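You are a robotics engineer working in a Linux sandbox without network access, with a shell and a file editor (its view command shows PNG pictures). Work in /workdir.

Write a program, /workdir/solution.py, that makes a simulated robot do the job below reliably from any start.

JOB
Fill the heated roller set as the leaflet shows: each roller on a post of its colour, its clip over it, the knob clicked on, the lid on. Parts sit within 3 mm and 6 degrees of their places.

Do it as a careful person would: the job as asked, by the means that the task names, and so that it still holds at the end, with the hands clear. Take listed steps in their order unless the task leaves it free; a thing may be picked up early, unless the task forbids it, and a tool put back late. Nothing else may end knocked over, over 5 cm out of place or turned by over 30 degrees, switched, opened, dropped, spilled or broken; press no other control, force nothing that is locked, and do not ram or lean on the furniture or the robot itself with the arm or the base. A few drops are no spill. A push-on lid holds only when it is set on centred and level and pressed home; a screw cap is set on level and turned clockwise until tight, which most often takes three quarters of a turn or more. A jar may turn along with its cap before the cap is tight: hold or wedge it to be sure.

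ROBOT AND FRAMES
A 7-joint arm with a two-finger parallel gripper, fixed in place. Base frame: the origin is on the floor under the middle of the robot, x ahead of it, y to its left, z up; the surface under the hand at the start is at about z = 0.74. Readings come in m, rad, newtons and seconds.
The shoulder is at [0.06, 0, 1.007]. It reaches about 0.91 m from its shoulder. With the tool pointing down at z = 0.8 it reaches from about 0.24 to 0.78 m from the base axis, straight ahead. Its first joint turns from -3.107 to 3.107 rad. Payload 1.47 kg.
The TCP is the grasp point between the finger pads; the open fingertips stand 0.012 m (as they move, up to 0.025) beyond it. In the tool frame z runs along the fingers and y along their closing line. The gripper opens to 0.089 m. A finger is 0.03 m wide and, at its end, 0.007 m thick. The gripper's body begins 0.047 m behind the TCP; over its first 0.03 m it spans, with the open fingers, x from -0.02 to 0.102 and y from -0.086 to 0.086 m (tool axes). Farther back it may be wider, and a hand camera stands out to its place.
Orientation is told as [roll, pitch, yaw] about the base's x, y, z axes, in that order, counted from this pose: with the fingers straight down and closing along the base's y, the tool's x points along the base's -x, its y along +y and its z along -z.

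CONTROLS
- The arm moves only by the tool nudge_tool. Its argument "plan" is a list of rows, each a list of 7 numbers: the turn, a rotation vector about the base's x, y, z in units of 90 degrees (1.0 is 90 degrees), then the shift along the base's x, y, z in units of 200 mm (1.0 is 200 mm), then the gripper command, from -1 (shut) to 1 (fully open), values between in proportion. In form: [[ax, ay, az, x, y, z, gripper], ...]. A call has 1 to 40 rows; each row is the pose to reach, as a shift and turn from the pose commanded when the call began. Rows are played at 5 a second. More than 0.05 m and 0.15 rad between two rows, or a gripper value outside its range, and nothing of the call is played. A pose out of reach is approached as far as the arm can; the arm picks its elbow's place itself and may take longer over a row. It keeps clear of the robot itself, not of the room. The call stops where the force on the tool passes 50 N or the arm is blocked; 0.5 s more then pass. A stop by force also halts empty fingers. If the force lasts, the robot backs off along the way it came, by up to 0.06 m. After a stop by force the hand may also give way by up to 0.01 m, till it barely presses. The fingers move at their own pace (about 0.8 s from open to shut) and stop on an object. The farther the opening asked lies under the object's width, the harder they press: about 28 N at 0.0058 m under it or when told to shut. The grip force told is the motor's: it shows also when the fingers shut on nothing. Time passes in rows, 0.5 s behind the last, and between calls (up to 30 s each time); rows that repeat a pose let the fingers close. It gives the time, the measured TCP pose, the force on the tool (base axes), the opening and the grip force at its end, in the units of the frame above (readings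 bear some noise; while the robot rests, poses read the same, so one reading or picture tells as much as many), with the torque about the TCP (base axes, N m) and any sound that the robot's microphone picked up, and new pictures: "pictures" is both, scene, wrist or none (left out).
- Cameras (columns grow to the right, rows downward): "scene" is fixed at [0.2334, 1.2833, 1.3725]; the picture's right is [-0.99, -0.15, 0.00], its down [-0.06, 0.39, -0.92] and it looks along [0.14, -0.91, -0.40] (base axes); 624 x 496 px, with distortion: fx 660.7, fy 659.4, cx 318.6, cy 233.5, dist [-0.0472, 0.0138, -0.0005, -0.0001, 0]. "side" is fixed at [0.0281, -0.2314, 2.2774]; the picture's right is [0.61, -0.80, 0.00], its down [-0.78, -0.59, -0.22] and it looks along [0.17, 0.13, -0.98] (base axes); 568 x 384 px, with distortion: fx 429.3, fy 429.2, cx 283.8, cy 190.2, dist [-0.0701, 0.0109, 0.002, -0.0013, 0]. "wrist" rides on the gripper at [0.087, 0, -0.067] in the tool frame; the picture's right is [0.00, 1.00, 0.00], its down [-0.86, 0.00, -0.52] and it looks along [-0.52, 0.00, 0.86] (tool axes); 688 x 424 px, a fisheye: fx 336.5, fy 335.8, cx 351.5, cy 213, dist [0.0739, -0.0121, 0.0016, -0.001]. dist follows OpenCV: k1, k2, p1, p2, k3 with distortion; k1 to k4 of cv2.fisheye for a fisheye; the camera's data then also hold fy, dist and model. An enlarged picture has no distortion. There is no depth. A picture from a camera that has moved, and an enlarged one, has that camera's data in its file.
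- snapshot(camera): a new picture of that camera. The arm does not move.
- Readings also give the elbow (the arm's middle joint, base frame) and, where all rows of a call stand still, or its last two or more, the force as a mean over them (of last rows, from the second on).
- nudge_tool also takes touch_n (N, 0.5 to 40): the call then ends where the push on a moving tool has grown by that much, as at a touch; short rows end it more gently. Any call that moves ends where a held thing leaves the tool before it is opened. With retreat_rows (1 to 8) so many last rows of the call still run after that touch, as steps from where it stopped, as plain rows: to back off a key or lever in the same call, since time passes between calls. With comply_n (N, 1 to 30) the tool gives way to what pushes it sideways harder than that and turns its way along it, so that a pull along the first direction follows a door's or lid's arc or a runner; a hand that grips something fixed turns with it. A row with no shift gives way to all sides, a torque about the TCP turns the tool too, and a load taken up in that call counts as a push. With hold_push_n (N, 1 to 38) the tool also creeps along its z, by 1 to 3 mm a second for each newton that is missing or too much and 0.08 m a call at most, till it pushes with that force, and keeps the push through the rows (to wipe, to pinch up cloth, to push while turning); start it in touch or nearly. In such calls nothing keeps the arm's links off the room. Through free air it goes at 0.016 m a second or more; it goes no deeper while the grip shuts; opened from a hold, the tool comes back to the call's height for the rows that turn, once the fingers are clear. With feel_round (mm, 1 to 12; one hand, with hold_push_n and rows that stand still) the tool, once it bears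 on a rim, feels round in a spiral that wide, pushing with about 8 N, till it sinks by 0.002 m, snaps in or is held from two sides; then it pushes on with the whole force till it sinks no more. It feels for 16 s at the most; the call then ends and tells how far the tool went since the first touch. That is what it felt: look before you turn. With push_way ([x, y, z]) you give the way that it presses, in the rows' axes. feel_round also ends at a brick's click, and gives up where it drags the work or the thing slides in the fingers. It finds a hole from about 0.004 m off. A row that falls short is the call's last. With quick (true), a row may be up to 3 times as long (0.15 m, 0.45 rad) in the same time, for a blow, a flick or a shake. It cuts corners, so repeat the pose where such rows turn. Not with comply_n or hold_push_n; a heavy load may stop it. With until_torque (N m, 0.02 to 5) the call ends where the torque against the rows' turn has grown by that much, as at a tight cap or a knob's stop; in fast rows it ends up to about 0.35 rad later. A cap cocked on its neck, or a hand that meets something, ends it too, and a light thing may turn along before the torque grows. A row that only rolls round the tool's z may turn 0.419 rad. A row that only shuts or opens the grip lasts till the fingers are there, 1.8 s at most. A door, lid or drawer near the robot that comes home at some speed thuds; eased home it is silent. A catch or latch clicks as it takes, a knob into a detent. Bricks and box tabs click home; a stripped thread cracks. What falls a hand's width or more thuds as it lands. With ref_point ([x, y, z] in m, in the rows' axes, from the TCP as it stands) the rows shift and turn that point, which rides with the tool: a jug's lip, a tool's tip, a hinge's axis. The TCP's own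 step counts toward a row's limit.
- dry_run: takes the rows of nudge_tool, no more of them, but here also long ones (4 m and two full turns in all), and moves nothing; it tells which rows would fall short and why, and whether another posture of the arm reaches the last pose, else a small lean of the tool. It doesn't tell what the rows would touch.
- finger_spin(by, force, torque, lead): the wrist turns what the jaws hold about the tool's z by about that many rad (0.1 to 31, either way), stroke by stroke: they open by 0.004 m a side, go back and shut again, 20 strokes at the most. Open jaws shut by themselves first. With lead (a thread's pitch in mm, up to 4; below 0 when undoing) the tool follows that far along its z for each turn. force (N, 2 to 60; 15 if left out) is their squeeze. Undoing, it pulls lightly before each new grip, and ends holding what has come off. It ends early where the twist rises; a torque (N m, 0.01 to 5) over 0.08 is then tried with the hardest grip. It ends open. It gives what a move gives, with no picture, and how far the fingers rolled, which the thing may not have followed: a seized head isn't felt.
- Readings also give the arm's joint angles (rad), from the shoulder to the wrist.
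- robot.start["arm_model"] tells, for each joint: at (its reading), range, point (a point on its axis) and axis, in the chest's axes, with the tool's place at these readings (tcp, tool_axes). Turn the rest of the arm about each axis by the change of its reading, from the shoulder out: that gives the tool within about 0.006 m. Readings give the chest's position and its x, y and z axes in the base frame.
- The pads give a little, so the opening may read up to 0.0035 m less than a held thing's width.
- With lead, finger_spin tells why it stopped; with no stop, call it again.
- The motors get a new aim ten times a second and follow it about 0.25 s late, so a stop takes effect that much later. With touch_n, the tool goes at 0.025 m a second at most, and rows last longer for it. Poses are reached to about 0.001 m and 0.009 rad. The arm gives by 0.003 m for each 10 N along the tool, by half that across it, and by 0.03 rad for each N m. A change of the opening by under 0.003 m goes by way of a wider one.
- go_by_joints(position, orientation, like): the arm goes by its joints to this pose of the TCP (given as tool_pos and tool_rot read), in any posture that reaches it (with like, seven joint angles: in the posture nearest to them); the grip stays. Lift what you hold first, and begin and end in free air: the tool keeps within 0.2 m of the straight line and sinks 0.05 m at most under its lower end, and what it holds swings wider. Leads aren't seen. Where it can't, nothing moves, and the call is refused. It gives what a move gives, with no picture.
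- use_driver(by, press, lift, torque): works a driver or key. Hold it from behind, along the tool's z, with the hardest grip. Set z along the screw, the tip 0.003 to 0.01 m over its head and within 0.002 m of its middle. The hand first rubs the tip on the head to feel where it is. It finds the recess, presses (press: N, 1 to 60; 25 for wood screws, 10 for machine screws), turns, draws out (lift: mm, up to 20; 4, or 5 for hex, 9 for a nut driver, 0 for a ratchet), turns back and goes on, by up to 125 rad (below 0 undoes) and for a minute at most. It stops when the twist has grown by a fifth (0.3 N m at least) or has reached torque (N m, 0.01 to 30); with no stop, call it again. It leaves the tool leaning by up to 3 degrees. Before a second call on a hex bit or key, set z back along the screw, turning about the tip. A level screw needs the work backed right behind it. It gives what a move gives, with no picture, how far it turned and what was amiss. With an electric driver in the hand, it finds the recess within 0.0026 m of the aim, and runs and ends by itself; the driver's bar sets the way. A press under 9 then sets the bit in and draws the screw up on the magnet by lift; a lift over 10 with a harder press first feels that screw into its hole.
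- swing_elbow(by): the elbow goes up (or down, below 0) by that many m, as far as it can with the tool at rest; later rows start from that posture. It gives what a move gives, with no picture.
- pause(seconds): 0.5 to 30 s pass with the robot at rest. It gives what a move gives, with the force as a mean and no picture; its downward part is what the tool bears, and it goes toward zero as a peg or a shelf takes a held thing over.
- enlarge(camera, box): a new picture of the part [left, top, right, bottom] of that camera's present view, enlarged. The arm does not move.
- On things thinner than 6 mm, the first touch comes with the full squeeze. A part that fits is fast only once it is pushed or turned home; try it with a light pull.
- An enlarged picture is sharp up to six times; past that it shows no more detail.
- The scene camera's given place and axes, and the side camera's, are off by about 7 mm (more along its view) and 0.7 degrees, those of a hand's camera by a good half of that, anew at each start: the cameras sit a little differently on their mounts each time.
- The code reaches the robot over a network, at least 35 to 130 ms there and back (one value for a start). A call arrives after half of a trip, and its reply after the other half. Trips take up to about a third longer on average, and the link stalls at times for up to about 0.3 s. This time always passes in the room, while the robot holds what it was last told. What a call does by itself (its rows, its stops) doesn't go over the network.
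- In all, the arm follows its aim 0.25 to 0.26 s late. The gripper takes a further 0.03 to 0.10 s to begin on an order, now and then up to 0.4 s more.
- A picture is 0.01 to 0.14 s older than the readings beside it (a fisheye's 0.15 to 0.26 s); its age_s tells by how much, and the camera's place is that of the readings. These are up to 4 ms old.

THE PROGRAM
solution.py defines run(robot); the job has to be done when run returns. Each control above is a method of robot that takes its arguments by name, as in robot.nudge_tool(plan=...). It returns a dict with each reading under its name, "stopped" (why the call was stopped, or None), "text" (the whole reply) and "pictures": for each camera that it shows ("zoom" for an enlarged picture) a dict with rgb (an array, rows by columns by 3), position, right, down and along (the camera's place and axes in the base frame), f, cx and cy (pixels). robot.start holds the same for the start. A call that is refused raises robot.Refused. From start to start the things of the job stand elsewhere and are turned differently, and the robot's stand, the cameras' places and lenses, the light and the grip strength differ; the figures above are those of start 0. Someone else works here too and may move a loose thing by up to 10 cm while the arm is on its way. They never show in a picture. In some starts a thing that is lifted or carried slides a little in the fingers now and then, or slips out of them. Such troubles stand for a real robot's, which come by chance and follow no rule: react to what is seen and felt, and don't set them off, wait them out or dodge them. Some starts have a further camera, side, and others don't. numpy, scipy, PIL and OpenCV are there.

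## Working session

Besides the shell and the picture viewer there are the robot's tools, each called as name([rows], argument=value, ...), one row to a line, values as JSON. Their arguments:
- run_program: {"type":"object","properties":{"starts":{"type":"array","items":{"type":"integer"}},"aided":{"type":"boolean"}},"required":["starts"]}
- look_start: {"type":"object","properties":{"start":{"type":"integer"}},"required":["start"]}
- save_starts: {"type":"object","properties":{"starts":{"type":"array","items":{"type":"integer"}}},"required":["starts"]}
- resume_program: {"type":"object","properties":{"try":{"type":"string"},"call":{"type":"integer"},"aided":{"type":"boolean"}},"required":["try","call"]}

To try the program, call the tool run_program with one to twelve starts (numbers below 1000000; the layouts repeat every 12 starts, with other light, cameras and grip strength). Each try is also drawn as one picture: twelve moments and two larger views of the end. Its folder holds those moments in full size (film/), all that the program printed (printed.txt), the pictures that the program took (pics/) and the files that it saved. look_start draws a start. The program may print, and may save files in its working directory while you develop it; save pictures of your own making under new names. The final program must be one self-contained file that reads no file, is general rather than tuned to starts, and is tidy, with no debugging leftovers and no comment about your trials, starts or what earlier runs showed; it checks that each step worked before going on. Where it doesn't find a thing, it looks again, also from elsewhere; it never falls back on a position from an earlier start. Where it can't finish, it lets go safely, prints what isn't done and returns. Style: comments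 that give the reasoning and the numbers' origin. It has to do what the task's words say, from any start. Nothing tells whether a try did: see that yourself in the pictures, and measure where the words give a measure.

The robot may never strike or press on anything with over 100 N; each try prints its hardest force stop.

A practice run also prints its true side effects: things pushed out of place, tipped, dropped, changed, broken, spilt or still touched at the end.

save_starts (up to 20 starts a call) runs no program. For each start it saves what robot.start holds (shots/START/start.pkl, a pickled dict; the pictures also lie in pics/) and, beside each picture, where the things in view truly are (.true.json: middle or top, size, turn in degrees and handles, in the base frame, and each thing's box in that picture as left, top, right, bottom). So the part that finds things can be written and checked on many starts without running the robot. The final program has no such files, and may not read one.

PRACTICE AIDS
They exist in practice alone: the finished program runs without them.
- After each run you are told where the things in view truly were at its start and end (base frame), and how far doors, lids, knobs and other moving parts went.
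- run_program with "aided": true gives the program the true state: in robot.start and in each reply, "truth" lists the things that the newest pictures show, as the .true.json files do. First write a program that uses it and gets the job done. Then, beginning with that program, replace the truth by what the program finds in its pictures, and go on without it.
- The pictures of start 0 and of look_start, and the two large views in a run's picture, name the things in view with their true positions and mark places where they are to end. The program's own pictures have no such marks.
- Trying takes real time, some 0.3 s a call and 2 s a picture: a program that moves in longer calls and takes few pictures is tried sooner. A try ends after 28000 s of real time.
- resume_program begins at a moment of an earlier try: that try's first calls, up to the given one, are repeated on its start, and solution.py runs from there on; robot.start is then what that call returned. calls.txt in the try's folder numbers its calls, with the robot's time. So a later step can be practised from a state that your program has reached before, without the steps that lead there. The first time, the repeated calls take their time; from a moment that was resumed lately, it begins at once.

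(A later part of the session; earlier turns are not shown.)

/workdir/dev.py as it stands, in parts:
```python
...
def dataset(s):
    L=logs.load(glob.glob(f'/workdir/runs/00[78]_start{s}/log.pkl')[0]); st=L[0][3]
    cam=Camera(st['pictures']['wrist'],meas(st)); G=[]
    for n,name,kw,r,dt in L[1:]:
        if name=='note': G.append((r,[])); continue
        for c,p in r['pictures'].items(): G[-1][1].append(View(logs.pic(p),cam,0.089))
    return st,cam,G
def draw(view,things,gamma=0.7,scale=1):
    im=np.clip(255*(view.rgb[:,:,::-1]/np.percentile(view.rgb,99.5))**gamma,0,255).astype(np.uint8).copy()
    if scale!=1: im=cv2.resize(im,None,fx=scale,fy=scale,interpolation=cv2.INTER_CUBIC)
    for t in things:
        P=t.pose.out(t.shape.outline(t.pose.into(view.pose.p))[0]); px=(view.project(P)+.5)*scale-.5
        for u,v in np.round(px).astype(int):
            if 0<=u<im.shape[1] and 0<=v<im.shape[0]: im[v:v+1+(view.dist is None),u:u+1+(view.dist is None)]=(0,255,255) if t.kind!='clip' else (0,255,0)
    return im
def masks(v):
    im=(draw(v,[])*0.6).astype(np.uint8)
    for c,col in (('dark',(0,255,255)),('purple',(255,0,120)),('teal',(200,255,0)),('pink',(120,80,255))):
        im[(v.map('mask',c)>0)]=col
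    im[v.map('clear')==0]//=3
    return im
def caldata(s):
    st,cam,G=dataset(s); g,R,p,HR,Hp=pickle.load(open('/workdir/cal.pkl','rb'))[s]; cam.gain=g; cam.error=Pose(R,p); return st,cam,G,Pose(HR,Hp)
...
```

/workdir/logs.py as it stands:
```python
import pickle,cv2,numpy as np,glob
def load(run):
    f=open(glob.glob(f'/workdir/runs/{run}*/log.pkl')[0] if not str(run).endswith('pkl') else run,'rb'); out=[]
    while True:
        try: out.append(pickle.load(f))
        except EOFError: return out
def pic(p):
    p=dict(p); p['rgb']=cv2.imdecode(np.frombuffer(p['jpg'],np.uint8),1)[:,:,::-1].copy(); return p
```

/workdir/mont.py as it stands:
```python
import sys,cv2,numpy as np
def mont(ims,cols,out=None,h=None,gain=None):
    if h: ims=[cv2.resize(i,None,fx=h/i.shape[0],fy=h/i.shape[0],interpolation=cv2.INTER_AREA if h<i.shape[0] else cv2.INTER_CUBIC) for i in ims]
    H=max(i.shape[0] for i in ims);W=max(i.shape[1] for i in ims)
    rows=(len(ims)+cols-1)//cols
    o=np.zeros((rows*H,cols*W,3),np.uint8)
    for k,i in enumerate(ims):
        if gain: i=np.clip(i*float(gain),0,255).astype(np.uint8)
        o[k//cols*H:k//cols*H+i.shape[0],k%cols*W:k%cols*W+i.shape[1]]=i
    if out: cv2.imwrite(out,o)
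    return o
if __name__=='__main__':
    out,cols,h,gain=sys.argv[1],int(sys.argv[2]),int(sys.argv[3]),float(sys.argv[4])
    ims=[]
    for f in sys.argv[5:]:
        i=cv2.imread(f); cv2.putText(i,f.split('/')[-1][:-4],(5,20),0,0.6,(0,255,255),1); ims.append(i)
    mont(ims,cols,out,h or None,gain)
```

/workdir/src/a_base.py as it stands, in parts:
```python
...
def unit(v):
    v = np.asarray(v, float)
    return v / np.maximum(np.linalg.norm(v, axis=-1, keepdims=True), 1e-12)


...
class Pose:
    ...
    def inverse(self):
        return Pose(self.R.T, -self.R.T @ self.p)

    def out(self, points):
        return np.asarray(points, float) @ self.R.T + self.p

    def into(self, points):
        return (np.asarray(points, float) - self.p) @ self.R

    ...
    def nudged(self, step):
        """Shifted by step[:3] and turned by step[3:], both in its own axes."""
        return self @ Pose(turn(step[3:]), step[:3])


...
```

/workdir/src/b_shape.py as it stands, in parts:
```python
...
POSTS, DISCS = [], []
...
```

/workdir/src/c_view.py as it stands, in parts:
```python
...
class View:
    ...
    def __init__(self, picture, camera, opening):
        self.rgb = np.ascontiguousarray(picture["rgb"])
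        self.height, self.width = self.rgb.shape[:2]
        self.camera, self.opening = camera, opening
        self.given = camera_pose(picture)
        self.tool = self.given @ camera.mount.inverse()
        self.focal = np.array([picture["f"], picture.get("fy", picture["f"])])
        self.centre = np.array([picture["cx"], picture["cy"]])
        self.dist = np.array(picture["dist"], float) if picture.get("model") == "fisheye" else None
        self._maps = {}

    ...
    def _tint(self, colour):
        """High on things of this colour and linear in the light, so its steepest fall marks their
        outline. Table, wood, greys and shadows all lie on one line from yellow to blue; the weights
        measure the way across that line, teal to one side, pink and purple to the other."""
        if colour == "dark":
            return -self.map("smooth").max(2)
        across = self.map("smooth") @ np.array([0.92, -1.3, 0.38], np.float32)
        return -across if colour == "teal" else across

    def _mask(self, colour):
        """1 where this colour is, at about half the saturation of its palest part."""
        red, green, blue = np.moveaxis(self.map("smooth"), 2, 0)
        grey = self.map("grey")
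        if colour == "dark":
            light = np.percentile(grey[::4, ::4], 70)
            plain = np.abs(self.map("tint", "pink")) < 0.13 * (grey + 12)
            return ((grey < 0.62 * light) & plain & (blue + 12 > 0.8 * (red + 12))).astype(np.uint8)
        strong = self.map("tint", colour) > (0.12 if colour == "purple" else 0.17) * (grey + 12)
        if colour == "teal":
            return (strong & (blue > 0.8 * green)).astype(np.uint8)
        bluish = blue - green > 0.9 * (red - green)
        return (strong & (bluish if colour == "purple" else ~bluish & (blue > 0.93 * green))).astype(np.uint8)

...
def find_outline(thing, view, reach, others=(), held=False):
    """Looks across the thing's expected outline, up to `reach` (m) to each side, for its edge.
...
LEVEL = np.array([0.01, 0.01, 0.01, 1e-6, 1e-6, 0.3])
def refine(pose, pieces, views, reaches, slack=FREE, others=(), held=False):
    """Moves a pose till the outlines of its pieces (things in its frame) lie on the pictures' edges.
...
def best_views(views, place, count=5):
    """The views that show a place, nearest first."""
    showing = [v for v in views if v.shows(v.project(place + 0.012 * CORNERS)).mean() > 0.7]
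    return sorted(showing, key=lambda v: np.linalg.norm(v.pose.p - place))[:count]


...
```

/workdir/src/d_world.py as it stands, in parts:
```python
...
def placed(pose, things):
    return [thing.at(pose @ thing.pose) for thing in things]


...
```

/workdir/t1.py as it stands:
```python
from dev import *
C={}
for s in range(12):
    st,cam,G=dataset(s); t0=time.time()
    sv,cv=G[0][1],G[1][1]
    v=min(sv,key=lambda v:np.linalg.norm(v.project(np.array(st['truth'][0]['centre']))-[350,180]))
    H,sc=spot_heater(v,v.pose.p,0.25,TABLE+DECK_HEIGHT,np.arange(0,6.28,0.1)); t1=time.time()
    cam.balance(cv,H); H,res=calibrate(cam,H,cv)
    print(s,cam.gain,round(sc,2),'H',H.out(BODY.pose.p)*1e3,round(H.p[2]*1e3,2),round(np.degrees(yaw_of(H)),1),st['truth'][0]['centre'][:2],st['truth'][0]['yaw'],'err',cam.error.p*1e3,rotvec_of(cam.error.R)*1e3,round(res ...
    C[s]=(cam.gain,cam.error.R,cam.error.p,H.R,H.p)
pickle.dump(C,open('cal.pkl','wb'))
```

run_program(starts=[0,1,2,3,4,5,6,7,8,9,10,11], aided=true)

```text
start 0: the program ran to its end; ended at 105 s after 93 calls; force stops 0; side effects: none; picture: runs/009_start0/film.png
truly, at the start (base frame, m): roller heater middle [0.393, -0.057, 0.79], turned 65.0 degrees; small heated roller middle [0.314, 0.38, 0.779], turned -59.0 degrees; small roller clip middle [0.251, -0.304, 0.768], turned 120.0 degrees; small heated roller middle [0.413, 0.221, 0.779], turned -169.0 degrees; small roller clip middle [0.368, -0.4, 0.776], turned -19.0 degrees; small heated roller middle [0.306, 0.184, 0.779], turned 97.0 degrees; small roller clip middle [0.647, -0.186, 0.752], turned -30.0 degrees; medium heated roller middle [0.71, 0.309, 0.771], turned -179.0 degrees; medium roller clip middle [0.447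, -0.399, 0.776], turned -48.0 degrees; medium heated roller middle [0.274, 0.079, 0.754], turned -35.0 degrees; medium roller clip middle [0.458, -0.594, 0.768], turned -84.0 degrees; medium heated roller middle [0.482, 0.237, 0.779], turned 17.0 degrees; medium roller clip middle [0.347, -0.53, 0.768], turned -176.0 degrees; large heated roller middle [0.613, 0.28, 0.779], turned 70.0 degrees; large roller clip middle [0.458, 0.475, 0.768], turned -28.0 degrees; large heated roller middle [0.541, 0.451, 0.757], turned 179.0 degrees
truly, at the end (base frame, m): roller heater middle [0.393, -0.057, 0.79], turned 65.0 degrees; small heated roller middle [0.314, 0.38, 0.779], turned -59.0 degrees; small roller clip middle [0.251, -0.304, 0.768], turned 120.0 degrees; small heated roller middle [0.413, 0.221, 0.779], turned -169.0 degrees; small roller clip middle [0.368, -0.4, 0.776], turned -19.0 degrees; small heated roller middle [0.306, 0.184, 0.779], turned 97.0 degrees; small roller clip middle [0.647, -0.186, 0.752], turned -30.0 degrees; medium heated roller middle [0.71, 0.309, 0.771], turned -179.0 degrees; medium roller clip middle [0.447, -0.399, 0.776], turned -48.0 degrees; medium heated roller middle [0.274, 0.079, 0.754], turned -35.0 degrees; medium roller clip middle [0.458, -0.594, 0.768], turned -84.0 degrees; medium heated roller middle [0.482, 0.237, 0.779], turned 17.0 degrees; medium roller clip middle [0.347, -0.53, 0.768], turned -176.0 degrees; large heated roller middle [0.613, 0.28, 0.779], turned 70.0 degrees; large roller clip middle [0.458, 0.475, 0.768], turned -28.0 degrees; large heated roller middle [0.541, 0.451, 0.757], turned 179.0 degrees

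start 1: the program ran to its end; ended at 114 s after 89 calls; force stops 0; side effects: none; picture: runs/009_start1/film.png
truly, at the start (base frame, m): roller heater middle [0.432, 0.305, 0.79], turned -38.0 degrees; small heated roller middle [0.106, 0.636, 0.771], turned 128.0 degrees; small roller clip middle [0.615, 0.002, 0.776], turned 124.0 degrees; small heated roller middle [0.11, 0.454, 0.779], turned 24.0 degrees; small roller clip middle [0.549, 0.218, 0.752], turned 49.0 degrees; small heated roller middle [0.075, 0.39, 0.771], turned -108.0 degrees; small roller clip middle [0.457, -0.01, 0.768], turned 142.0 degrees; medium heated roller middle [0.229, 0.494, 0.779], turned 129.0 degrees; medium roller clip middle [0.808, -0.029, 0.755], turned -153.0 degrees; medium heated roller middle [-0.022, 0.559, 0.771], turned 84.0 degrees; medium roller clip middle [0.396, 0.078, 0.768], turned 142.0 degrees; medium heated roller middle [0.096, 0.694, 0.771], turned -66.0 degrees; medium roller clip middle [0.686, -0.139, 0.755], turned -83.0 degrees; large heated roller middle [0.345, 0.553, 0.779], turned 42.0 degrees; large roller clip middle [0.227, 0.26, 0.757], turned -132.0 degrees; large heated roller middle [0.244, 0.648, 0.779], turned 174.0 degrees
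truly, at the end (base frame, m): roller heater middle [0.432, 0.305, 0.79], turned -38.0 degrees; small heated roller middle [0.106, 0.636, 0.771], turned 128.0 degrees; small roller clip middle [0.615, 0.002, 0.776], turned 124.0 degrees; small heated roller middle [0.11, 0.454, 0.779], turned 24.0 degrees; small roller clip middle [0.549, 0.218, 0.752], turned 49.0 degrees; small heated roller middle [0.075, 0.39, 0.771], turned -108.0 degrees; small roller clip middle [0.457, -0.01, 0.768], turned 142.0 degrees; medium heated roller middle [0.229, 0.494, 0.779], turned 129.0 degrees; medium roller clip middle [0.808, -0.029, 0.755], turned -153.0 degrees; medium heated roller middle [-0.022, 0.559, 0.771], turned 84.0 degrees; medium roller clip middle [0.396, 0.078, 0.768], turned 142.0 degrees; medium heated roller middle [0.096, 0.694, 0.771], turned -66.0 degrees; medium roller clip middle [0.686, -0.139, 0.755], turned -83.0 degrees; large heated roller middle [0.345, 0.553, 0.779], turned 42.0 degrees; large roller clip middle [0.227, 0.26, 0.757], turned -132.0 degrees; large heated roller middle [0.244, 0.648, 0.779], turned 174.0 degrees

start 2: the program ran to its end; ended at 115 s after 97 calls; force stops 0; side effects: none; picture: runs/009_start2/film.png
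truly, at the start (base frame, m): roller heater middle [0.493, -0.049, 0.79], turned -91.0 degrees; small heated roller middle [0.282, 0.228, 0.771], turned -74.0 degrees; small roller clip middle [0.268, -0.335, 0.768], turned -25.0 degrees; small heated roller middle [0.265, 0.016, 0.771], turned 20.0 degrees; small roller clip middle [0.33, -0.444, 0.776], turned -152.0 degrees; small heated roller middle [0.488, 0.445, 0.771], turned -153.0 degrees; small roller clip middle [0.485, -0.56, 0.752], turned 173.0 degrees; medium heated roller middle [0.665, 0.303, 0.754], turned -86.0 degrees; medium roller clip middle [0.303, -0.095, 0.768], turned 56.0 degrees; medium heated roller middle [0.668, 0.235, 0.771], turned -40.0 degrees; medium roller clip middle [0.273, -0.428, 0.768], turned 89.0 degrees; medium heated roller middle [0.587, 0.08, 0.772], turned 141.0 degrees; medium roller clip middle [0.572, -0.233, 0.776], turned -113.0 degrees; large heated roller middle [0.721, 0.309, 0.771], turned 12.0 degrees; large roller clip middle [0.422, 0.084, 0.772], turned 154.0 degrees; large heated roller middle [0.305, 0.445, 0.771], turned -93.0 degrees
truly, at the end (base frame, m): roller heater middle [0.493, -0.049, 0.79], turned -91.0 degrees; small heated roller middle [0.282, 0.228, 0.771], turned -74.0 degrees; small roller clip middle [0.268, -0.335, 0.768], turned -25.0 degrees; small heated roller middle [0.265, 0.016, 0.771], turned 20.0 degrees; small roller clip middle [0.33, -0.444, 0.776], turned -152.0 degrees; small heated roller middle [0.488, 0.445, 0.771], turned -153.0 degrees; small roller clip middle [0.485, -0.56, 0.752], turned 173.0 degrees; medium heated roller middle [0.665, 0.303, 0.754], turned -86.0 degrees; medium roller clip middle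 [0.303, -0.095, 0.768], turned 56.0 degrees; medium heated roller middle [0.668, 0.235, 0.771], turned -40.0 degrees; medium roller clip middle [0.273, -0.428, 0.768], turned 89.0 degrees; medium heated roller middle [0.587, 0.08, 0.772], turned 141.0 degrees; medium roller clip middle [0.572, -0.233, 0.776], turned -113.0 degrees; large heated roller middle [0.721, 0.309, 0.771], turned 12.0 degrees; large roller clip middle [0.422, 0.084, 0.772], turned 154.0 degrees; large heated roller middle [0.305, 0.445, 0.771], turned -93.0 degrees

start 3: the program ran to its end; ended at 104 s after 90 calls; force stops 0; side effects: none; picture: runs/009_start3/film.png
truly, at the start (base frame, m): roller heater middle [0.523, 0.347, 0.79], turned 36.0 degrees; small heated roller middle [0.285, 0.644, 0.779], turned -136.0 degrees; small roller clip middle [0.368, 0.215, 0.768], turned -64.0 degrees; small heated roller middle [0.284, 0.259, 0.771], turned -40.0 degrees; small roller clip middle [0.729, -0.075, 0.776], turned -163.0 degrees; small heated roller middle [0.179, 0.757, 0.771], turned 121.0 degrees; small roller clip middle [0.787, -0.085, 0.752], turned -144.0 degrees; medium heated roller middle [0.187, 0.424, 0.779], turned 41.0 degrees; medium roller clip middle [0.622, 0.026, 0.776], turned 149.0 degrees; medium heated roller middle [0.369, 0.706, 0.754], turned -46.0 degrees; medium roller clip middle [0.309, 0.307, 0.768], turned 88.0 degrees; medium heated roller middle [0.033, 0.619, 0.771], turned 175.0 degrees; medium roller clip middle [0.492, 0.158, 0.768], turned 162.0 degrees; large heated roller middle [0.307, 0.414, 0.779], turned 47.0 degrees; large roller clip middle [0.414, 0.629, 0.768], turned -163.0 degrees; large heated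 roller middle [0.132, 0.532, 0.779], turned 175.0 degrees
truly, at the end (base frame, m): roller heater middle [0.523, 0.347, 0.79], turned 36.0 degrees; small heated roller middle [0.285, 0.644, 0.779], turned -136.0 degrees; small roller clip middle [0.368, 0.215, 0.768], turned -64.0 degrees; small heated roller middle [0.284, 0.259, 0.771], turned -40.0 degrees; small roller clip middle [0.729, -0.075, 0.776], turned -163.0 degrees; small heated roller middle [0.179, 0.757, 0.771], turned 121.0 degrees; small roller clip middle [0.787, -0.085, 0.752], turned -144.0 degrees; medium heated roller middle [0.187, 0.424, 0.779], turned 41.0 degrees; medium roller clip middle [0.622, 0.026, 0.776], turned 149.0 degrees; medium heated roller middle [0.369, 0.706, 0.754], turned -46.0 degrees; medium roller clip middle [0.309, 0.307, 0.768], turned 88.0 degrees; medium heated roller middle [0.033, 0.619, 0.771], turned 175.0 degrees; medium roller clip middle [0.492, 0.158, 0.768], turned 162.0 degrees; large heated roller middle [0.307, 0.414, 0.779], turned 47.0 degrees; large roller clip middle [0.414, 0.629, 0.768], turned -163.0 degrees; large heated roller middle [0.132, 0.532, 0.779], turned 175.0 degrees

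start 4: the program ran to its end; ended at 100 s after 87 calls; force stops 0; side effects: none; picture: runs/009_start4/film.png
truly, at the start (base frame, m): roller heater middle [0.521, 0.313, 0.79], turned 42.0 degrees; small heated roller middle [0.389, 0.216, 0.771], turned 132.0 degrees; small roller clip middle [0.91, -0.062, 0.768], turned -117.0 degrees; small heated roller middle [0.211, 0.659, 0.771], turned -110.0 degrees; small roller clip middle [0.827, -0.148, 0.768], turned -63.0 degrees; small heated roller middle [0.267, 0.37, 0.779], turned 164.0 degrees; small roller clip middle [0.619, 0.152, 0.776], turned 150.0 degrees; medium heated roller middle [0.107, 0.583, 0.771], turned 72.0 degrees; medium roller clip middle [0.717, 0.175, 0.776], turned -103.0 degrees; medium heated roller middle [0.548, 0.508, 0.771], turned -145.0 degrees; medium roller clip middle [0.477, 0.143, 0.768], turned 62.0 degrees; medium heated roller middle [0.196, 0.598, 0.779], turned -146.0 degrees; medium roller clip middle [0.67, 0.108, 0.776], turned -164.0 degrees; large heated roller middle [0.276, 0.523, 0.779], turned -72.0 degrees; large roller clip middle [0.476, 0.675, 0.768], turned -106.0 degrees; large heated roller middle [0.368, 0.643, 0.779], turned -78.0 degrees
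truly, at the end (base frame, m): roller heater middle [0.521, 0.313, 0.79], turned 42.0 degrees; small heated roller middle [0.389, 0.216, 0.771], turned 132.0 degrees; small roller clip middle [0.91, -0.062, 0.768], turned -117.0 degrees; small heated roller middle [0.211, 0.659, 0.771], turned -110.0 degrees; small roller clip middle [0.827, -0.148, 0.768], turned -63.0 degrees; small heated roller middle [0.267, 0.37, 0.779], turned 164.0 degrees; small roller clip middle [0.619, 0.152, 0.776], turned 150.0 degrees; medium heated roller middle [0.107, 0.583, 0.771], turned 72.0 degrees; medium roller clip middle [0.717, 0.175, 0.776], turned -103.0 degrees; medium heated roller middle [0.548, 0.508, 0.771], turned -145.0 degrees; medium roller clip middle [0.477, 0.143, 0.768], turned 62.0 degrees; medium heated roller middle [0.196, 0.598, 0.779], turned -146.0 degrees; medium roller clip middle [0.67, 0.108, 0.776], turned -164.0 degrees; large heated roller middle [0.276, 0.523, 0.779], turned -72.0 degrees; large roller clip middle [0.476, 0.675, 0.768], turned -106.0 degrees; large heated roller middle [0.368, 0.643, 0.779], turned -78.0 degrees

start 5: the program ran to its end; ended at 109 s after 97 calls; force stops 0; side effects: none; picture: runs/009_start5/film.png
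truly, at the start (base frame, m): roller heater middle [0.411, 0.283, 0.79], turned -131.0 degrees; small heated roller middle [0.16, 0.517, 0.779], turned 35.0 degrees; small roller clip middle [0.663, -0.105, 0.776], turned 15.0 degrees; small heated roller middle [0.003, 0.465, 0.771], turned -130.0 degrees; small roller clip middle [0.535, 0.214, 0.752], turned 25.0 degrees; small heated roller middle [0.281, 0.622, 0.779], turned -169.0 degrees; small roller clip middle [0.577, 0.019, 0.776], turned 48.0 degrees; medium heated roller middle [0.078, 0.53, 0.779], turned -3.0 degrees; medium roller clip middle [0.699, -0.177, 0.768], turned -98.0 degrees; medium heated roller middle [0.242, 0.377, 0.779], turned -134.0 degrees; medium roller clip middle [0.661, 0.247, 0.776], turned 22.0 degrees; medium heated roller middle [0.159, 0.396, 0.779], turned -33.0 degrees; medium roller clip middle [0.611, 0.09, 0.776], turned 21.0 degrees; large heated roller middle [0.069, 0.388, 0.757], turned -39.0 degrees; large roller clip middle [0.207, 0.767, 0.768], turned 144.0 degrees; large heated roller middle [0.228, 0.496, 0.779], turned 179.0 degrees
truly, at the end (base frame, m): roller heater middle [0.411, 0.283, 0.79], turned -131.0 degrees; small heated roller middle [0.16, 0.517, 0.779], turned 35.0 degrees; small roller clip middle [0.663, -0.105, 0.776], turned 15.0 degrees; small heated roller middle [0.003, 0.465, 0.771], turned -130.0 degrees; small roller clip middle [0.535, 0.214, 0.752], turned 25.0 degrees; small heated roller middle [0.281, 0.622, 0.779], turned -169.0 degrees; small roller clip middle [0.577, 0.019, 0.776], turned 48.0 degrees; medium heated roller middle [0.078, 0.53, 0.779], turned -3.0 degrees; medium roller clip middle [0.699, -0.177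, 0.768], turned -98.0 degrees; medium heated roller middle [0.242, 0.377, 0.779], turned -134.0 degrees; medium roller clip middle [0.661, 0.247, 0.776], turned 22.0 degrees; medium heated roller middle [0.159, 0.396, 0.779], turned -33.0 degrees; medium roller clip middle [0.611, 0.09, 0.776], turned 21.0 degrees; large heated roller middle [0.069, 0.388, 0.757], turned -39.0 degrees; large roller clip middle [0.207, 0.767, 0.768], turned 144.0 degrees; large heated roller middle [0.228, 0.496, 0.779], turned 179.0 degrees

start 6: the program ran to its end; ended at 95 s after 85 calls; force stops 0; side effects: none; picture: runs/009_start6/film.png
truly, at the start (base frame, m): roller heater middle [0.528, 0.394, 0.79], turned -46.0 degrees; small heated roller middle [0.456, 0.505, 0.77], turned -98.0 degrees; small roller clip middle [0.827, 0.023, 0.776], turned 26.0 degrees; small heated roller middle [0.261, 0.397, 0.779], turned 30.0 degrees; small roller clip middle [0.465, 0.166, 0.768], turned 102.0 degrees; small heated roller middle [0.464, 0.774, 0.771], turned 103.0 degrees; small roller clip middle [0.653, 0.279, 0.768], turned -130.0 degrees; medium heated roller middle [0.44, 0.239, 0.771], turned -122.0 degrees; medium roller clip middle [0.656, -0.011, 0.776], turned 80.0 degrees; medium heated roller middle [0.346, 0.568, 0.779], turned -168.0 degrees; medium roller clip middle [0.598, 0.199, 0.755], turned -40.0 degrees; medium heated roller middle [0.223, 0.806, 0.771], turned -33.0 degrees; medium roller clip middle [0.71, -0.131, 0.755], turned 143.0 degrees; large heated roller middle [0.318, 0.275, 0.771], turned 18.0 degrees; large roller clip middle [0.154, 0.503, 0.776], turned -115.0 degrees; large heated roller middle [0.153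, 0.705, 0.771], turned 132.0 degrees
truly, at the end (base frame, m): roller heater middle [0.528, 0.394, 0.79], turned -46.0 degrees; small heated roller middle [0.456, 0.505, 0.77], turned -98.0 degrees; small roller clip middle [0.827, 0.023, 0.776], turned 26.0 degrees; small heated roller middle [0.261, 0.397, 0.779], turned 30.0 degrees; small roller clip middle [0.465, 0.166, 0.768], turned 102.0 degrees; small heated roller middle [0.464, 0.774, 0.771], turned 103.0 degrees; small roller clip middle [0.653, 0.279, 0.768], turned -130.0 degrees; medium heated roller middle [0.44, 0.239, 0.771], turned -122.0 degrees; medium roller clip middle [0.656, -0.011, 0.776], turned 80.0 degrees; medium heated roller middle [0.346, 0.568, 0.779], turned -168.0 degrees; medium roller clip middle [0.598, 0.199, 0.755], turned -40.0 degrees; medium heated roller middle [0.223, 0.806, 0.771], turned -33.0 degrees; medium roller clip middle [0.71, -0.131, 0.755], turned 143.0 degrees; large heated roller middle [0.318, 0.275, 0.771], turned 18.0 degrees; large roller clip middle [0.154, 0.503, 0.776], turned -115.0 degrees; large heated roller middle [0.153, 0.705, 0.771], turned 132.0 degrees

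start 7: the program ran to its end; ended at 103 s after 89 calls; force stops 0; side effects: none; picture: runs/009_start7/film.png
truly, at the start (base frame, m): roller heater middle [0.363, 0.266, 0.79], turned -141.0 degrees; small heated roller middle [0.001, 0.662, 0.771], turned 146.0 degrees; small roller clip middle [0.616, 0.032, 0.776], turned 127.0 degrees; small heated roller middle [0.03, 0.518, 0.779], turned -178.0 degrees; small roller clip middle [0.64, -0.143, 0.768], turned -9.0 degrees; small heated roller middle [0.056, 0.411, 0.771], turned 82.0 degrees; small roller clip middle [0.494, 0.371, 0.768], turned -55.0 degrees; medium heated roller middle [0.339, 0.675, 0.771], turned 79.0 degrees; medium roller clip middle [0.566, -0.077, 0.776], turned -97.0 degrees; medium heated roller middle [-0.077, 0.584, 0.771], turned -35.0 degrees; medium roller clip middle [0.475, -0.028, 0.768], turned -118.0 degrees; medium heated roller middle [0.123, 0.47, 0.779], turned -36.0 degrees; medium roller clip middle [0.595, 0.326, 0.755], turned -56.0 degrees; large heated roller middle [0.398, 0.478, 0.771], turned 124.0 degrees; large roller clip middle [0.247, 0.783, 0.768], turned 114.0 degrees; large heated roller middle [0.165, 0.311, 0.771], turned 155.0 degrees
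truly, at the end (base frame, m): roller heater middle [0.363, 0.266, 0.79], turned -141.0 degrees; small heated roller middle [0.001, 0.662, 0.771], turned 146.0 degrees; small roller clip middle [0.616, 0.032, 0.776], turned 127.0 degrees; small heated roller middle [0.03, 0.518, 0.779], turned -178.0 degrees; small roller clip middle [0.64, -0.143, 0.768], turned -9.0 degrees; small heated roller middle [0.056, 0.411, 0.771], turned 82.0 degrees; small roller clip middle [0.494, 0.371, 0.768], turned -55.0 degrees; medium heated roller middle [0.339, 0.675, 0.771], turned 79.0 degrees; medium roller clip middle [0.566, -0.077, 0.776], turned -97.0 degrees; medium heated roller middle [-0.077, 0.584, 0.771], turned -35.0 degrees; medium roller clip middle [0.475, -0.028, 0.768], turned -118.0 degrees; medium heated roller middle [0.123, 0.47, 0.779], turned -36.0 degrees; medium roller clip middle [0.595, 0.326, 0.755], turned -56.0 degrees; large heated roller middle [0.398, 0.478, 0.771], turned 124.0 degrees; large roller clip middle [0.247, 0.783, 0.768], turned 114.0 degrees; large heated roller middle [0.165, 0.311, 0.771], turned 155.0 degrees

start 8: the program ran to its end; ended at 89 s after 79 calls; force stops 0; side effects: none; picture: runs/009_start8/film.png
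truly, at the start (base frame, m): roller heater middle [0.451, 0.359, 0.79], turned 59.0 degrees; small heated roller middle [0.153, 0.46, 0.779], turned 49.0 degrees; small roller clip middle [0.517, 0.119, 0.776], turned 113.0 degrees; small heated roller middle [0.184, 0.529, 0.779], turned 21.0 degrees; small roller clip middle [0.74, -0.052, 0.768], turned -151.0 degrees; small heated roller middle [0.166, 0.65, 0.779], turned -141.0 degrees; small roller clip middle [0.38, 0.206, 0.768], turned -162.0 degrees; medium heated roller middle [0.127, 0.745, 0.771], turned 130.0 degrees; medium roller clip middle [0.305, 0.264, 0.768], turned -179.0 degrees; medium heated roller middle [0.241, 0.603, 0.779], turned 139.0 degrees; medium roller clip middle [0.459, 0.062, 0.768], turned -118.0 degrees; medium heated roller middle [0.121, 0.494, 0.779], turned -133.0 degrees; medium roller clip middle [0.575, 0.005, 0.776], turned -149.0 degrees; large heated roller middle [0.055, 0.738, 0.771], turned -128.0 degrees; large roller clip middle [0.432, 0.53, 0.757], turned -127.0 degrees; large heated roller middle [0.023, 0.674, 0.771], turned -103.0 degrees
truly, at the end (base frame, m): roller heater middle [0.451, 0.359, 0.79], turned 59.0 degrees; small heated roller middle [0.153, 0.46, 0.779], turned 49.0 degrees; small roller clip middle [0.517, 0.119, 0.776], turned 113.0 degrees; small heated roller middle [0.184, 0.529, 0.779], turned 21.0 degrees; small roller clip middle [0.74, -0.052, 0.768], turned -151.0 degrees; small heated roller middle [0.166, 0.65, 0.779], turned -141.0 degrees; small roller clip middle [0.38, 0.206, 0.768], turned -162.0 degrees; medium heated roller middle [0.127, 0.745, 0.771], turned 130.0 degrees; medium roller clip middle [0.305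, 0.264, 0.768], turned -179.0 degrees; medium heated roller middle [0.241, 0.603, 0.779], turned 139.0 degrees; medium roller clip middle [0.459, 0.062, 0.768], turned -118.0 degrees; medium heated roller middle [0.121, 0.494, 0.779], turned -133.0 degrees; medium roller clip middle [0.575, 0.005, 0.776], turned -149.0 degrees; large heated roller middle [0.055, 0.738, 0.771], turned -128.0 degrees; large roller clip middle [0.432, 0.53, 0.757], turned -127.0 degrees; large heated roller middle [0.023, 0.674, 0.771], turned -103.0 degrees

start 9: the program ran to its end; ended at 109 s after 95 calls; force stops 0; side effects: none; picture: runs/009_start9/film.png
truly, at the start (base frame, m): roller heater middle [0.414, -0.155, 0.79], turned -93.0 degrees; small heated roller middle [0.423, 0.265, 0.779], turned 79.0 degrees; small roller clip middle [0.474, -0.677, 0.768], turned 30.0 degrees; small heated roller middle [0.263, 0.05, 0.771], turned 103.0 degrees; small roller clip middle [0.382, -0.437, 0.776], turned 108.0 degrees; small heated roller middle [0.33, -0.012, 0.771], turned -75.0 degrees; small roller clip middle [0.3, -0.653, 0.768], turned -50.0 degrees; medium heated roller middle [0.606, -0.12, 0.771], turned -99.0 degrees; medium roller clip middle [0.481, -0.346, 0.776], turned -125.0 degrees; medium heated roller middle [0.449, 0.347, 0.771], turned 27.0 degrees; medium roller clip middle [0.456, -0.507, 0.776], turned -11.0 degrees; medium heated roller middle [0.724, 0.199, 0.771], turned 144.0 degrees; medium roller clip middle [0.44, -0.433, 0.776], turned 54.0 degrees; large heated roller middle [0.425, 0.072, 0.779], turned 91.0 degrees; large roller clip middle [0.275, 0.207, 0.757], turned 0.0 degrees; large heated roller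 middle [0.486, 0.283, 0.779], turned 8.0 degrees
truly, at the end (base frame, m): roller heater middle [0.414, -0.155, 0.79], turned -93.0 degrees; small heated roller middle [0.423, 0.265, 0.779], turned 79.0 degrees; small roller clip middle [0.474, -0.677, 0.768], turned 30.0 degrees; small heated roller middle [0.263, 0.05, 0.771], turned 103.0 degrees; small roller clip middle [0.382, -0.437, 0.776], turned 108.0 degrees; small heated roller middle [0.33, -0.012, 0.771], turned -75.0 degrees; small roller clip middle [0.3, -0.653, 0.768], turned -50.0 degrees; medium heated roller middle [0.606, -0.12, 0.771], turned -99.0 degrees; medium roller clip middle [0.481, -0.346, 0.776], turned -125.0 degrees; medium heated roller middle [0.449, 0.347, 0.771], turned 27.0 degrees; medium roller clip middle [0.456, -0.507, 0.776], turned -11.0 degrees; medium heated roller middle [0.724, 0.199, 0.771], turned 144.0 degrees; medium roller clip middle [0.44, -0.433, 0.776], turned 54.0 degrees; large heated roller middle [0.425, 0.072, 0.779], turned 91.0 degrees; large roller clip middle [0.275, 0.207, 0.757], turned 0.0 degrees; large heated roller middle [0.486, 0.283, 0.779], turned 8.0 degrees

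start 10: the program ran to its end; ended at 113 s after 98 calls; force stops 0; side effects: none; picture: runs/009_start10/film.png
truly, at the start (base frame, m): roller heater middle [0.487, -0.1, 0.79], turned -88.0 degrees; small heated roller middle [0.32, 0.307, 0.779], turned -120.0 degrees; small roller clip middle [0.398, -0.6, 0.768], turned -41.0 degrees; small heated roller middle [0.334, 0.403, 0.771], turned 74.0 degrees; small roller clip middle [0.406, -0.509, 0.776], turned 99.0 degrees; small heated roller middle [0.286, -0.004, 0.771], turned 70.0 degrees; small roller clip middle [0.437, -0.234, 0.752], turned -10.0 degrees; medium heated roller middle [0.436, 0.435, 0.771], turned 96.0 degrees; medium roller clip middle [0.493, -0.241, 0.768], turned -5.0 degrees; medium heated roller middle [0.419, 0.193, 0.779], turned 101.0 degrees; medium roller clip middle [0.339, -0.077, 0.768], turned 164.0 degrees; medium heated roller middle [0.262, 0.218, 0.771], turned -77.0 degrees; medium roller clip middle [0.418, -0.367, 0.776], turned 27.0 degrees; large heated roller middle [0.31, 0.088, 0.779], turned -41.0 degrees; large roller clip middle [0.578, 0.293, 0.776], turned 118.0 degrees; large heated roller middle [0.488, 0.221, 0.779], turned -174.0 degrees
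truly, at the end (base frame, m): roller heater middle [0.487, -0.1, 0.79], turned -88.0 degrees; small heated roller middle [0.32, 0.307, 0.779], turned -120.0 degrees; small roller clip middle [0.398, -0.6, 0.768], turned -41.0 degrees; small heated roller middle [0.334, 0.403, 0.771], turned 74.0 degrees; small roller clip middle [0.406, -0.509, 0.776], turned 99.0 degrees; small heated roller middle [0.286, -0.004, 0.771], turned 70.0 degrees; small roller clip middle [0.437, -0.234, 0.752], turned -10.0 degrees; medium heated roller middle [0.436, 0.435, 0.771], turned 96.0 degrees; medium roller clip middle [0.493, -0.241, 0.768], turned -5.0 degrees; medium heated roller middle [0.419, 0.193, 0.779], turned 101.0 degrees; medium roller clip middle [0.339, -0.077, 0.768], turned 164.0 degrees; medium heated roller middle [0.262, 0.218, 0.771], turned -77.0 degrees; medium roller clip middle [0.418, -0.367, 0.776], turned 27.0 degrees; large heated roller middle [0.31, 0.088, 0.779], turned -41.0 degrees; large roller clip middle [0.578, 0.293, 0.776], turned 118.0 degrees; large heated roller middle [0.488, 0.221, 0.779], turned -174.0 degrees

start 11: the program ran to its end; ended at 114 s after 95 calls; force stops 0; side effects: none; picture: runs/009_start11/film.png
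truly, at the start (base frame, m): roller heater middle [0.476, 0.266, 0.79], turned -46.0 degrees; small heated roller middle [0.359, 0.51, 0.779], turned 49.0 degrees; small roller clip middle [0.488, -0.052, 0.752], turned 125.0 degrees; small heated roller middle [0.308, 0.305, 0.771], turned -82.0 degrees; small roller clip middle [0.428, 0.106, 0.768], turned 24.0 degrees; small heated roller middle [0.144, 0.404, 0.779], turned 137.0 degrees; small roller clip middle [0.404, 0.038, 0.768], turned 129.0 degrees; medium heated roller middle [0.165, 0.291, 0.771], turned 64.0 degrees; medium roller clip middle [0.813, -0.086, 0.755], turned -144.0 degrees; medium heated roller middle [0.128, 0.613, 0.771], turned 19.0 degrees; medium roller clip middle [0.661, -0.015, 0.776], turned -143.0 degrees; medium heated roller middle [0.437, 0.56, 0.755], turned -47.0 degrees; medium roller clip middle [0.684, 0.254, 0.768], turned 62.0 degrees; large heated roller middle [0.026, 0.414, 0.771], turned 121.0 degrees; large roller clip middle [0.374, 0.445, 0.776], turned 146.0 degrees; large heated roller middle [0.317, 0.617, 0.779], turned -166.0 degrees
truly, at the end (base frame, m): roller heater middle [0.476, 0.266, 0.79], turned -46.0 degrees; small heated roller middle [0.359, 0.51, 0.779], turned 49.0 degrees; small roller clip middle [0.488, -0.052, 0.752], turned 125.0 degrees; small heated roller middle [0.308, 0.305, 0.771], turned -82.0 degrees; small roller clip middle [0.428, 0.106, 0.768], turned 24.0 degrees; small heated roller middle [0.144, 0.404, 0.779], turned 137.0 degrees; small roller clip middle [0.404, 0.038, 0.768], turned 129.0 degrees; medium heated roller middle [0.165, 0.291, 0.771], turned 64.0 degrees; medium roller clip middle [0.813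, -0.086, 0.755], turned -144.0 degrees; medium heated roller middle [0.128, 0.613, 0.771], turned 19.0 degrees; medium roller clip middle [0.661, -0.015, 0.776], turned -143.0 degrees; medium heated roller middle [0.437, 0.56, 0.755], turned -47.0 degrees; medium roller clip middle [0.684, 0.254, 0.768], turned 62.0 degrees; large heated roller middle [0.026, 0.414, 0.771], turned 121.0 degrees; large roller clip middle [0.374, 0.445, 0.776], turned 146.0 degrees; large heated roller middle [0.317, 0.617, 0.779], turned -166.0 degrees
```

```bash
cd /workdir && rm -rf runs/007* runs/008* && sed -i 's/00\[78\]_start/009_start/' dev.py && grep -h -c refused runs/009*/printed.txt | xargs; grep -h "False\|no ik" runs/009*/printed.txt; grep -h refused runs/009*/printed.txt | cut -c1-120| head -8; python t1.py
```

```text
0 0 0 0 0 0 0 0 0 0 0 0
no ik [0.7189326  0.30344686 0.96002301]
no ik [0.7041884  0.30023335 0.96002301]
no ik [ 0.81473356 -0.03926222  0.94369522]
no ik [ 0.79754554 -0.03543104  0.94369522]
no ik [ 0.38683564 -0.593665    0.95695412]
no ik [ 0.81801637 -0.0964297   0.94352584]
no ik [ 0.80242827 -0.09070969  0.94352584]
no ik [0.73083289 0.30291511 0.95962534]
no ik [0.71463059 0.29934898 0.95962534]
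no ik [0.28737235 0.63262218 0.96803332]
no ik [0.42560281 0.62967643 0.95703332]
no ik [0.41433735 0.61738239 0.95703332]
no ik [ 0.91560053 -0.07335088  0.95683465]
no ik [ 0.89849043 -0.0672667   0.95683465]
no ik [0.48865453 0.67473296 0.95683465]
no ik [0.47536357 0.66235867 0.95683465]
no ik [0.21884018 0.77153509 0.95653615]
no ik [0.21118742 0.75503245 0.95653615]
no ik [0.83452489 0.01307771 0.96491419]
no ik [0.81686222 0.01576805 0.96491419]
no ik [0.35103692 0.67677112 0.95968524]
no ik [0.34041889 0.6629165  0.95968524]
no ik [0.2586101  0.78663728 0.95668524]
no ik [0.25029672 0.77128864 0.95668524]
no ik [0.13828228 0.75088953 0.96004364]
no ik [0.13255758 0.73355055 0.96004364]
no ik [0.06566257 0.74494882 0.96004364]
no ik [0.06163452 0.72713908 0.96004364]
no ik [ 0.46811305 -0.68815779  0.95756323]
no ik [ 0.46301887 -0.67078976  0.95756323]
0 [1.09 1.   0.99] 0.68 H [392.   -56.87 761.62] 787.62 65.7 [0.393, -0.057] 65.0 err [-5.17  5.76  6.02] [-0.9  -1.17 -5.94] 0.096 0.8 0.7
1 [1.01 1.   1.14] 0.7 H [432.74 305.55 761.98] 787.98 -38.9 [0.432, 0.305] -38.0 err [1.87 3.61 4.48] [-2.44 -3.34 10.82] 0.072 0.8 0.6
2 [1.07 1.   1.  ] 0.71 H [492.33 -49.38 761.48] 787.48 -92.4 [0.493, -0.049] -91.0 err [-0.67  2.03  5.48] [ 7.27 -8.88 24.3 ] 0.105 0.8 0.6
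3 [0.99 1.   1.09] 0.68 H [522.16 347.06 761.34] 787.34 35.7 [0.523, 0.347] 36.0 err [-2.58 -0.59 -3.97] [-3.27 -2.84 13.21] 0.074 0.8 0.6
4 [0.96 1.   1.1 ] 0.75 H [521.83 313.   761.42] 787.42 41.9 [0.521, 0.313] 42.0 err [ 4.01 -3.34  6.05] [0.64 0.38 0.38] 0.06 0.9 0.6
5 [1.01 1.   1.05] 0.65 H [412.42 282.9  761.42] 787.42 -130.6 [0.411, 0.283] -131.0 err [-1.31 -2.69 -6.22] [-0.38 -0.19  0.52] 0.067 0.8 0.6
6 [1.04 1.   1.03] 0.69 H [528.64 395.26 761.77] 787.77 -45.6 [0.528, 0.394] -46.0 err [-2.09  0.33 -2.36] [ 5.49  0.48 -0.93] 0.067 0.8 0.6
7 [1.   1.   1.02] 0.75 H [362.68 265.45 761.47] 787.47 -141.0 [0.363, 0.266] -141.0 err [ 3.57 -2.56  0.57] [6.15 4.5  2.89] 0.063 0.8 0.6
8 [0.98 1.   1.06] 0.72 H [451.77 358.97 761.94] 787.94 59.9 [0.451, 0.359] 59.0 err [-0.34 -0.05  7.7 ] [-1.31 -2.47 -7.78] 0.083 0.9 0.7
9 [1.   1.   1.01] 0.6 H [ 413.92 -154.96  761.64] 787.64 -92.7 [0.414, -0.155] -93.0 err [  2.38   1.49 -10.51] [-3.09 -2.63 -8.37] 0.055 0.9 0.7
10 [0.99 1.   1.07] 0.71 H [487.42 -99.32 761.49] 787.49 -88.8 [0.487, -0.1] -88.0 err [ 3.94 -1.68  4.27] [  4.39 -10.28   4.88] 0.065 0.8 0.6
11 [1.05 1.   1.12] 0.63 H [475.88 266.14 761.87] 787.87 -47.0 [0.476, 0.266] -46.0 err [-0.61  1.52  7.39] [ 0.43 -3.02 12.5 ] 0.082 0.9 0.7
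```

```bash
cd /workdir && sed -i 's/H,res=calibrate(cam,H,cv)/H,res=calibrate(cam,H,cv+best_views(sv,H.p,7))/' t1.py && python t1.py
```

```text
0 [1.09 1.   0.99] 0.68 H [392.01 -56.84 761.61] 787.61 65.6 [0.393, -0.057] 65.0 err [-5.2   5.31  5.92] [-2.52 -1.28 -4.34] 0.123 0.8 0.9
1 [1.01 1.   1.14] 0.7 H [432.63 305.56 762.03] 788.03 -38.4 [0.432, 0.305] -38.0 err [0.66 2.83 4.45] [-5.26  1.89  4.43] 0.163 0.8 1.4
2 [1.07 1.   1.  ] 0.71 H [492.36 -49.24 761.63] 787.63 -91.1 [0.493, -0.049] -91.0 err [-2.55  0.54  5.41] [1.64 0.47 2.62] 0.217 0.8 1.4
3 [0.99 1.   1.09] 0.68 H [522.09 347.09 761.54] 787.54 36.5 [0.523, 0.347] 36.0 err [-3.79 -1.89 -4.31] [-8.35  3.13 -0.16] 0.18 0.8 1.4
4 [0.96 1.   1.1 ] 0.75 H [521.79 313.02 761.52] 787.52 42.0 [0.521, 0.313] 42.0 err [ 3.47 -3.96  6.01] [-1.7   2.62 -2.21] 0.131 0.8 1.4
5 [1.01 1.   1.05] 0.65 H [412.39 282.94 761.48] 787.48 -130.5 [0.411, 0.283] -131.0 err [-1.56 -3.28 -6.2 ] [-2.49  1.02 -2.45] 0.126 0.8 1.2
6 [1.04 1.   1.03] 0.69 H [528.5  395.3  761.85] 787.85 -45.6 [0.528, 0.394] -46.0 err [-3.1  -1.08 -2.39] [0.53 3.98 0.56] 0.175 0.8 1.4
7 [1.   1.   1.02] 0.75 H [362.62 265.54 761.72] 787.72 -140.8 [0.363, 0.266] -141.0 err [ 2.87 -4.31  0.35] [-0.45  7.49 -0.71] 0.156 0.8 1.1
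8 [0.98 1.   1.06] 0.72 H [451.7  359.09 761.92] 787.92 59.0 [0.451, 0.359] 59.0 err [ 0.37 -1.35  7.67] [-5.91 -6.39  6.01] 0.168 0.8 1.3
9 [1.   1.   1.01] 0.6 H [ 413.9  -154.88  761.67] 787.67 -92.8 [0.414, -0.155] -93.0 err [  1.57   0.69 -10.56] [-5.88 -0.12 -6.62] 0.104 0.8 1.1
10 [0.99 1.   1.07] 0.71 H [487.32 -99.22 761.56] 787.56 -88.2 [0.487, -0.1] -88.0 err [ 2.31 -2.49  4.25] [ 1.5  -3.58 -3.22] 0.157 0.8 1.3
11 [1.05 1.   1.12] 0.63 H [475.81 266.18 761.99] 787.99 -46.2 [0.476, 0.266] -46.0 err [-1.81  0.53  7.43] [-3.32  3.21 -0.74] 0.171 0.9 1.4
```

```bash
cd /workdir && cat > t4.py <<'E'
from dev import *
from scipy.optimize import least_squares
for s in range(12):
    st,cam,G,H=caldata(s)
    found=[]
    for view in G[1][1]+best_views(G[0][1],H.p,7):
        pose, support = refine(H, DISCS, [view], (0.003,0.0015,0.001), LEVEL, placed(H, POSTS))
        if support<0.6: continue
        for k,disc in enumerate(placed(pose, DISCS)):
            points, planes, _ = find_outline(disc, view, 0.0012, placed(pose, POSTS))
            if len(points): found.append((view, pose.into(points), planes @ view.pose.R,k))
    def res(x,free):
        x=x*free
        h=H.nudged(x[:6]); er=cam.error.nudged(x[6:12]); out=[]
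        for view,local,planes,k in found:
            f=view.dist is not None
            l=local+unit((local-DISCS[k].pose.p)*[1,1,0])*x[16+f]+[x[18]*(k%3-1),x[19]*(k//3==0)+x[20]*(k//3==2),0]
            P=((view.given@er).inverse()@h).out(l)
            if f: P=P+P[:,2:]*[x[12],x[13],0]
            P=P*[1+x[14+f],1+x[14+f],1]
            out.append((P*planes).sum(1)*(0.4 if f else 1))
        return np.concatenate(out)*1e3
    for free in ([1,1,1,0,0,1]+[1]*6+[1,1,1,1,1,1,1,1,1],):
        r=least_squares(res,np.zeros(21),args=(np.array(free),),x_scale=1e-3,loss='cauchy',f_scale=0.15)
        print(s,r.x[2:3]*1e3,r.x[5:12]*1e3,'px',r.x[12:14]*336,'f',r.x[14:16]*1e3,'r',r.x[16:18]*1e3,r.x[18:]*1e3,np.median(np.abs(r.fun)).round(3))
v=G[1][1][0]; print(v.centre,v.focal,v.width)
E
python t4.py
```

```text
0 [0.02] [-3.19  0.08  0.54 -1.07  1.65 -0.81  3.24] px [-0.54 -0.28] f [1.36 1.95] r [0.08 0.36] [ 0.2   0.13 -0.12] 0.092
1 [-0.04] [-0.96  0.56  0.81 -0.09  2.93 -2.12  0.52] px [-0.66 -0.44] f [0.16 0.84] r [-0.01  0.18] [ 0.01  0.04 -0.02] 0.086
2 [0.09] [-0.81  0.45  1.3   3.02  4.75 -1.64  0.73] px [-0.62 -0.82] f [-11.67  -7.26] r [-0.02  0.1 ] [0.03 0.01 0.  ] 0.093
3 [-0.15] [-0.54  0.34  1.22  1.54  4.6  -1.36  0.13] px [-0.52 -0.78] f [-4.94 -3.04] r [-0.01  0.15] [-0.    0.03 -0.04] 0.1
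4 [-0.11] [-0.36  0.26  0.71 -0.02  2.75 -1.    0.13] px [-0.33 -0.52] f [0.82 1.04] r [-0.02  0.17] [-0.02 -0.03  0.04] 0.076
5 [-0.11] [-0.65  0.38  0.87 -0.9   3.04 -1.38  0.44] px [-0.48 -0.49] f [2.65 2.81] r [0.01 0.18] [ 0.04  0.06 -0.02] 0.08
6 [-0.06] [-0.16  0.57  1.01  0.11  3.51 -2.06 -0.52] px [-0.81 -0.62] f [-1.01  0.79] r [-0.01  0.14] [ 0.03  0.04 -0.06] 0.082
7 [-0.22] [-2.06  0.48  1.67  0.48  6.12 -1.98  1.73] px [-0.8  -1.13] f [-2.88 -0.82] r [0.01 0.17] [ 0.08  0.1  -0.1 ] 0.074
8 [-0.08] [-0.73  0.52  0.82  0.59  3.01 -2.08  0.27] px [-0.56 -0.42] f [-2.38 -0.95] r [0.01 0.2 ] [ 0.04  0.04 -0.04] 0.101
9 [-0.07] [-1.89  0.76  0.81 -0.33  2.82 -2.74  1.27] px [-0.69 -0.45] f [1.55 2.05] r [-0.03  0.08] [-0.01  0.03  0.01] 0.066
10 [-0.06] [-1.67  0.73  0.62  0.64  2.16 -2.76  1.2 ] px [-0.91 -0.34] f [-3.29 -1.09] r [-0.02  0.09] [ 0.05  0.05 -0.05] 0.079
11 [-0.08] [-0.58  0.3   1.12  0.22  4.17 -1.33  0.27] px [-0.51 -0.76] f [-1.09  0.45] r [-0.04  0.03] [ 0.01  0.03 -0.01] 0.086
[347.9 503.5] [695. 695.] 688
```

```bash
cd /workdir && python - <<'E'
s=open('src/c_view.py').read()
s=s.replace('''self.centre = np.array([picture["cx"], picture["cy"]])''','''self.centre = np.array([picture["cx"], picture["cy"]]) - 0.5  # told from the first pixel's corner''')
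s=s.replace("np.array([0.92, -1.3, 0.38], np.float32)","np.array([0.86, -1.37, 0.51], np.float32)")
s=s.replace('(0.12 if colour == "purple" else 0.17)','0.13')
open('src/c_view.py','w').write(s)
E
python t1.py; cat > t3.py <<'E'
from dev import *
ims=[]
for s in (0,1,4,6,9,10):
    st,cam,G,H=caldata(s)
    v=best_views(G[0][1][1::2],H.p,1)[0]
    ims+=[draw(v,[]),masks(v)]
mont(ims[0:6:2]+ims[1:6:2]+ims[6::2]+ims[7::2],3,'v/a.png')
E
python t3.py
```

```text
0 [1.09 1.   0.99] 0.72 H [392.02 -56.87 761.62] 787.62 65.5 [0.393, -0.057] 65.0 err [-5.23  5.39  5.99] [-1.53 -2.19 -1.74] 0.122 0.8 0.9
1 [1.01 1.   1.14] 0.72 H [432.69 305.52 762.01] 788.01 -38.5 [0.432, 0.305] -38.0 err [0.95 3.36 4.52] [-2.68  0.12  4.82] 0.145 0.8 1.4
2 [1.07 1.   1.  ] 0.74 H [492.29 -49.31 761.59] 787.59 -91.1 [0.493, -0.049] -91.0 err [-2.23  1.07  5.45] [ 4.24 -1.32  3.  ] 0.194 0.8 1.4
3 [0.99 1.   1.09] 0.73 H [522.11 347.06 761.43] 787.43 36.5 [0.523, 0.347] 36.0 err [-3.51 -1.4  -4.16] [-5.75  1.37 -0.07] 0.16 0.8 1.4
4 [0.96 1.   1.1 ] 0.78 H [521.84 312.99 761.46] 787.46 42.0 [0.521, 0.313] 42.0 err [ 3.74 -3.47  6.09] [ 0.8   0.95 -1.99] 0.116 0.8 1.3
5 [1.01 1.   1.05] 0.71 H [412.44 282.91 761.44] 787.44 -130.5 [0.411, 0.283] -131.0 err [-1.33 -2.79 -6.16] [-0.09 -0.51 -1.97] 0.119 0.8 1.2
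6 [1.03 1.   1.03] 0.72 H [528.56 395.29 761.83] 787.83 -45.6 [0.528, 0.394] -46.0 err [-2.85 -0.58 -2.32] [2.96 2.47 0.11] 0.147 0.8 1.5
7 [1.   1.   1.02] 0.8 H [362.64 265.51 761.62] 787.62 -140.8 [0.363, 0.266] -141.0 err [ 3.06 -3.93  0.46] [ 1.74  6.   -0.03] 0.125 0.8 1.1
8 [0.98 1.   1.06] 0.75 H [451.79 359.07 761.84] 787.84 59.0 [0.451, 0.359] 59.0 err [ 0.61 -0.78  7.81] [-3.12 -8.1   6.4 ] 0.165 0.8 1.3
9 [1.   1.   1.01] 0.65 H [ 413.9  -154.93  761.66] 787.66 -92.8 [0.414, -0.155] -93.0 err [  1.81   1.08 -10.49] [-3.86 -1.68 -5.57] 0.087 0.8 1.1
10 [0.99 1.   1.07] 0.75 H [487.34 -99.29 761.54] 787.54 -88.3 [0.487, -0.1] -88.0 err [ 2.62 -1.99  4.32] [ 3.99 -5.37 -2.61] 0.136 0.8 1.3
11 [1.05 1.   1.12] 0.66 H [475.84 266.13 761.97] 787.97 -46.3 [0.476, 0.266] -46.0 err [-1.58  1.03  7.5 ] [-0.79  1.56 -0.5 ] 0.151 0.8 1.4
```

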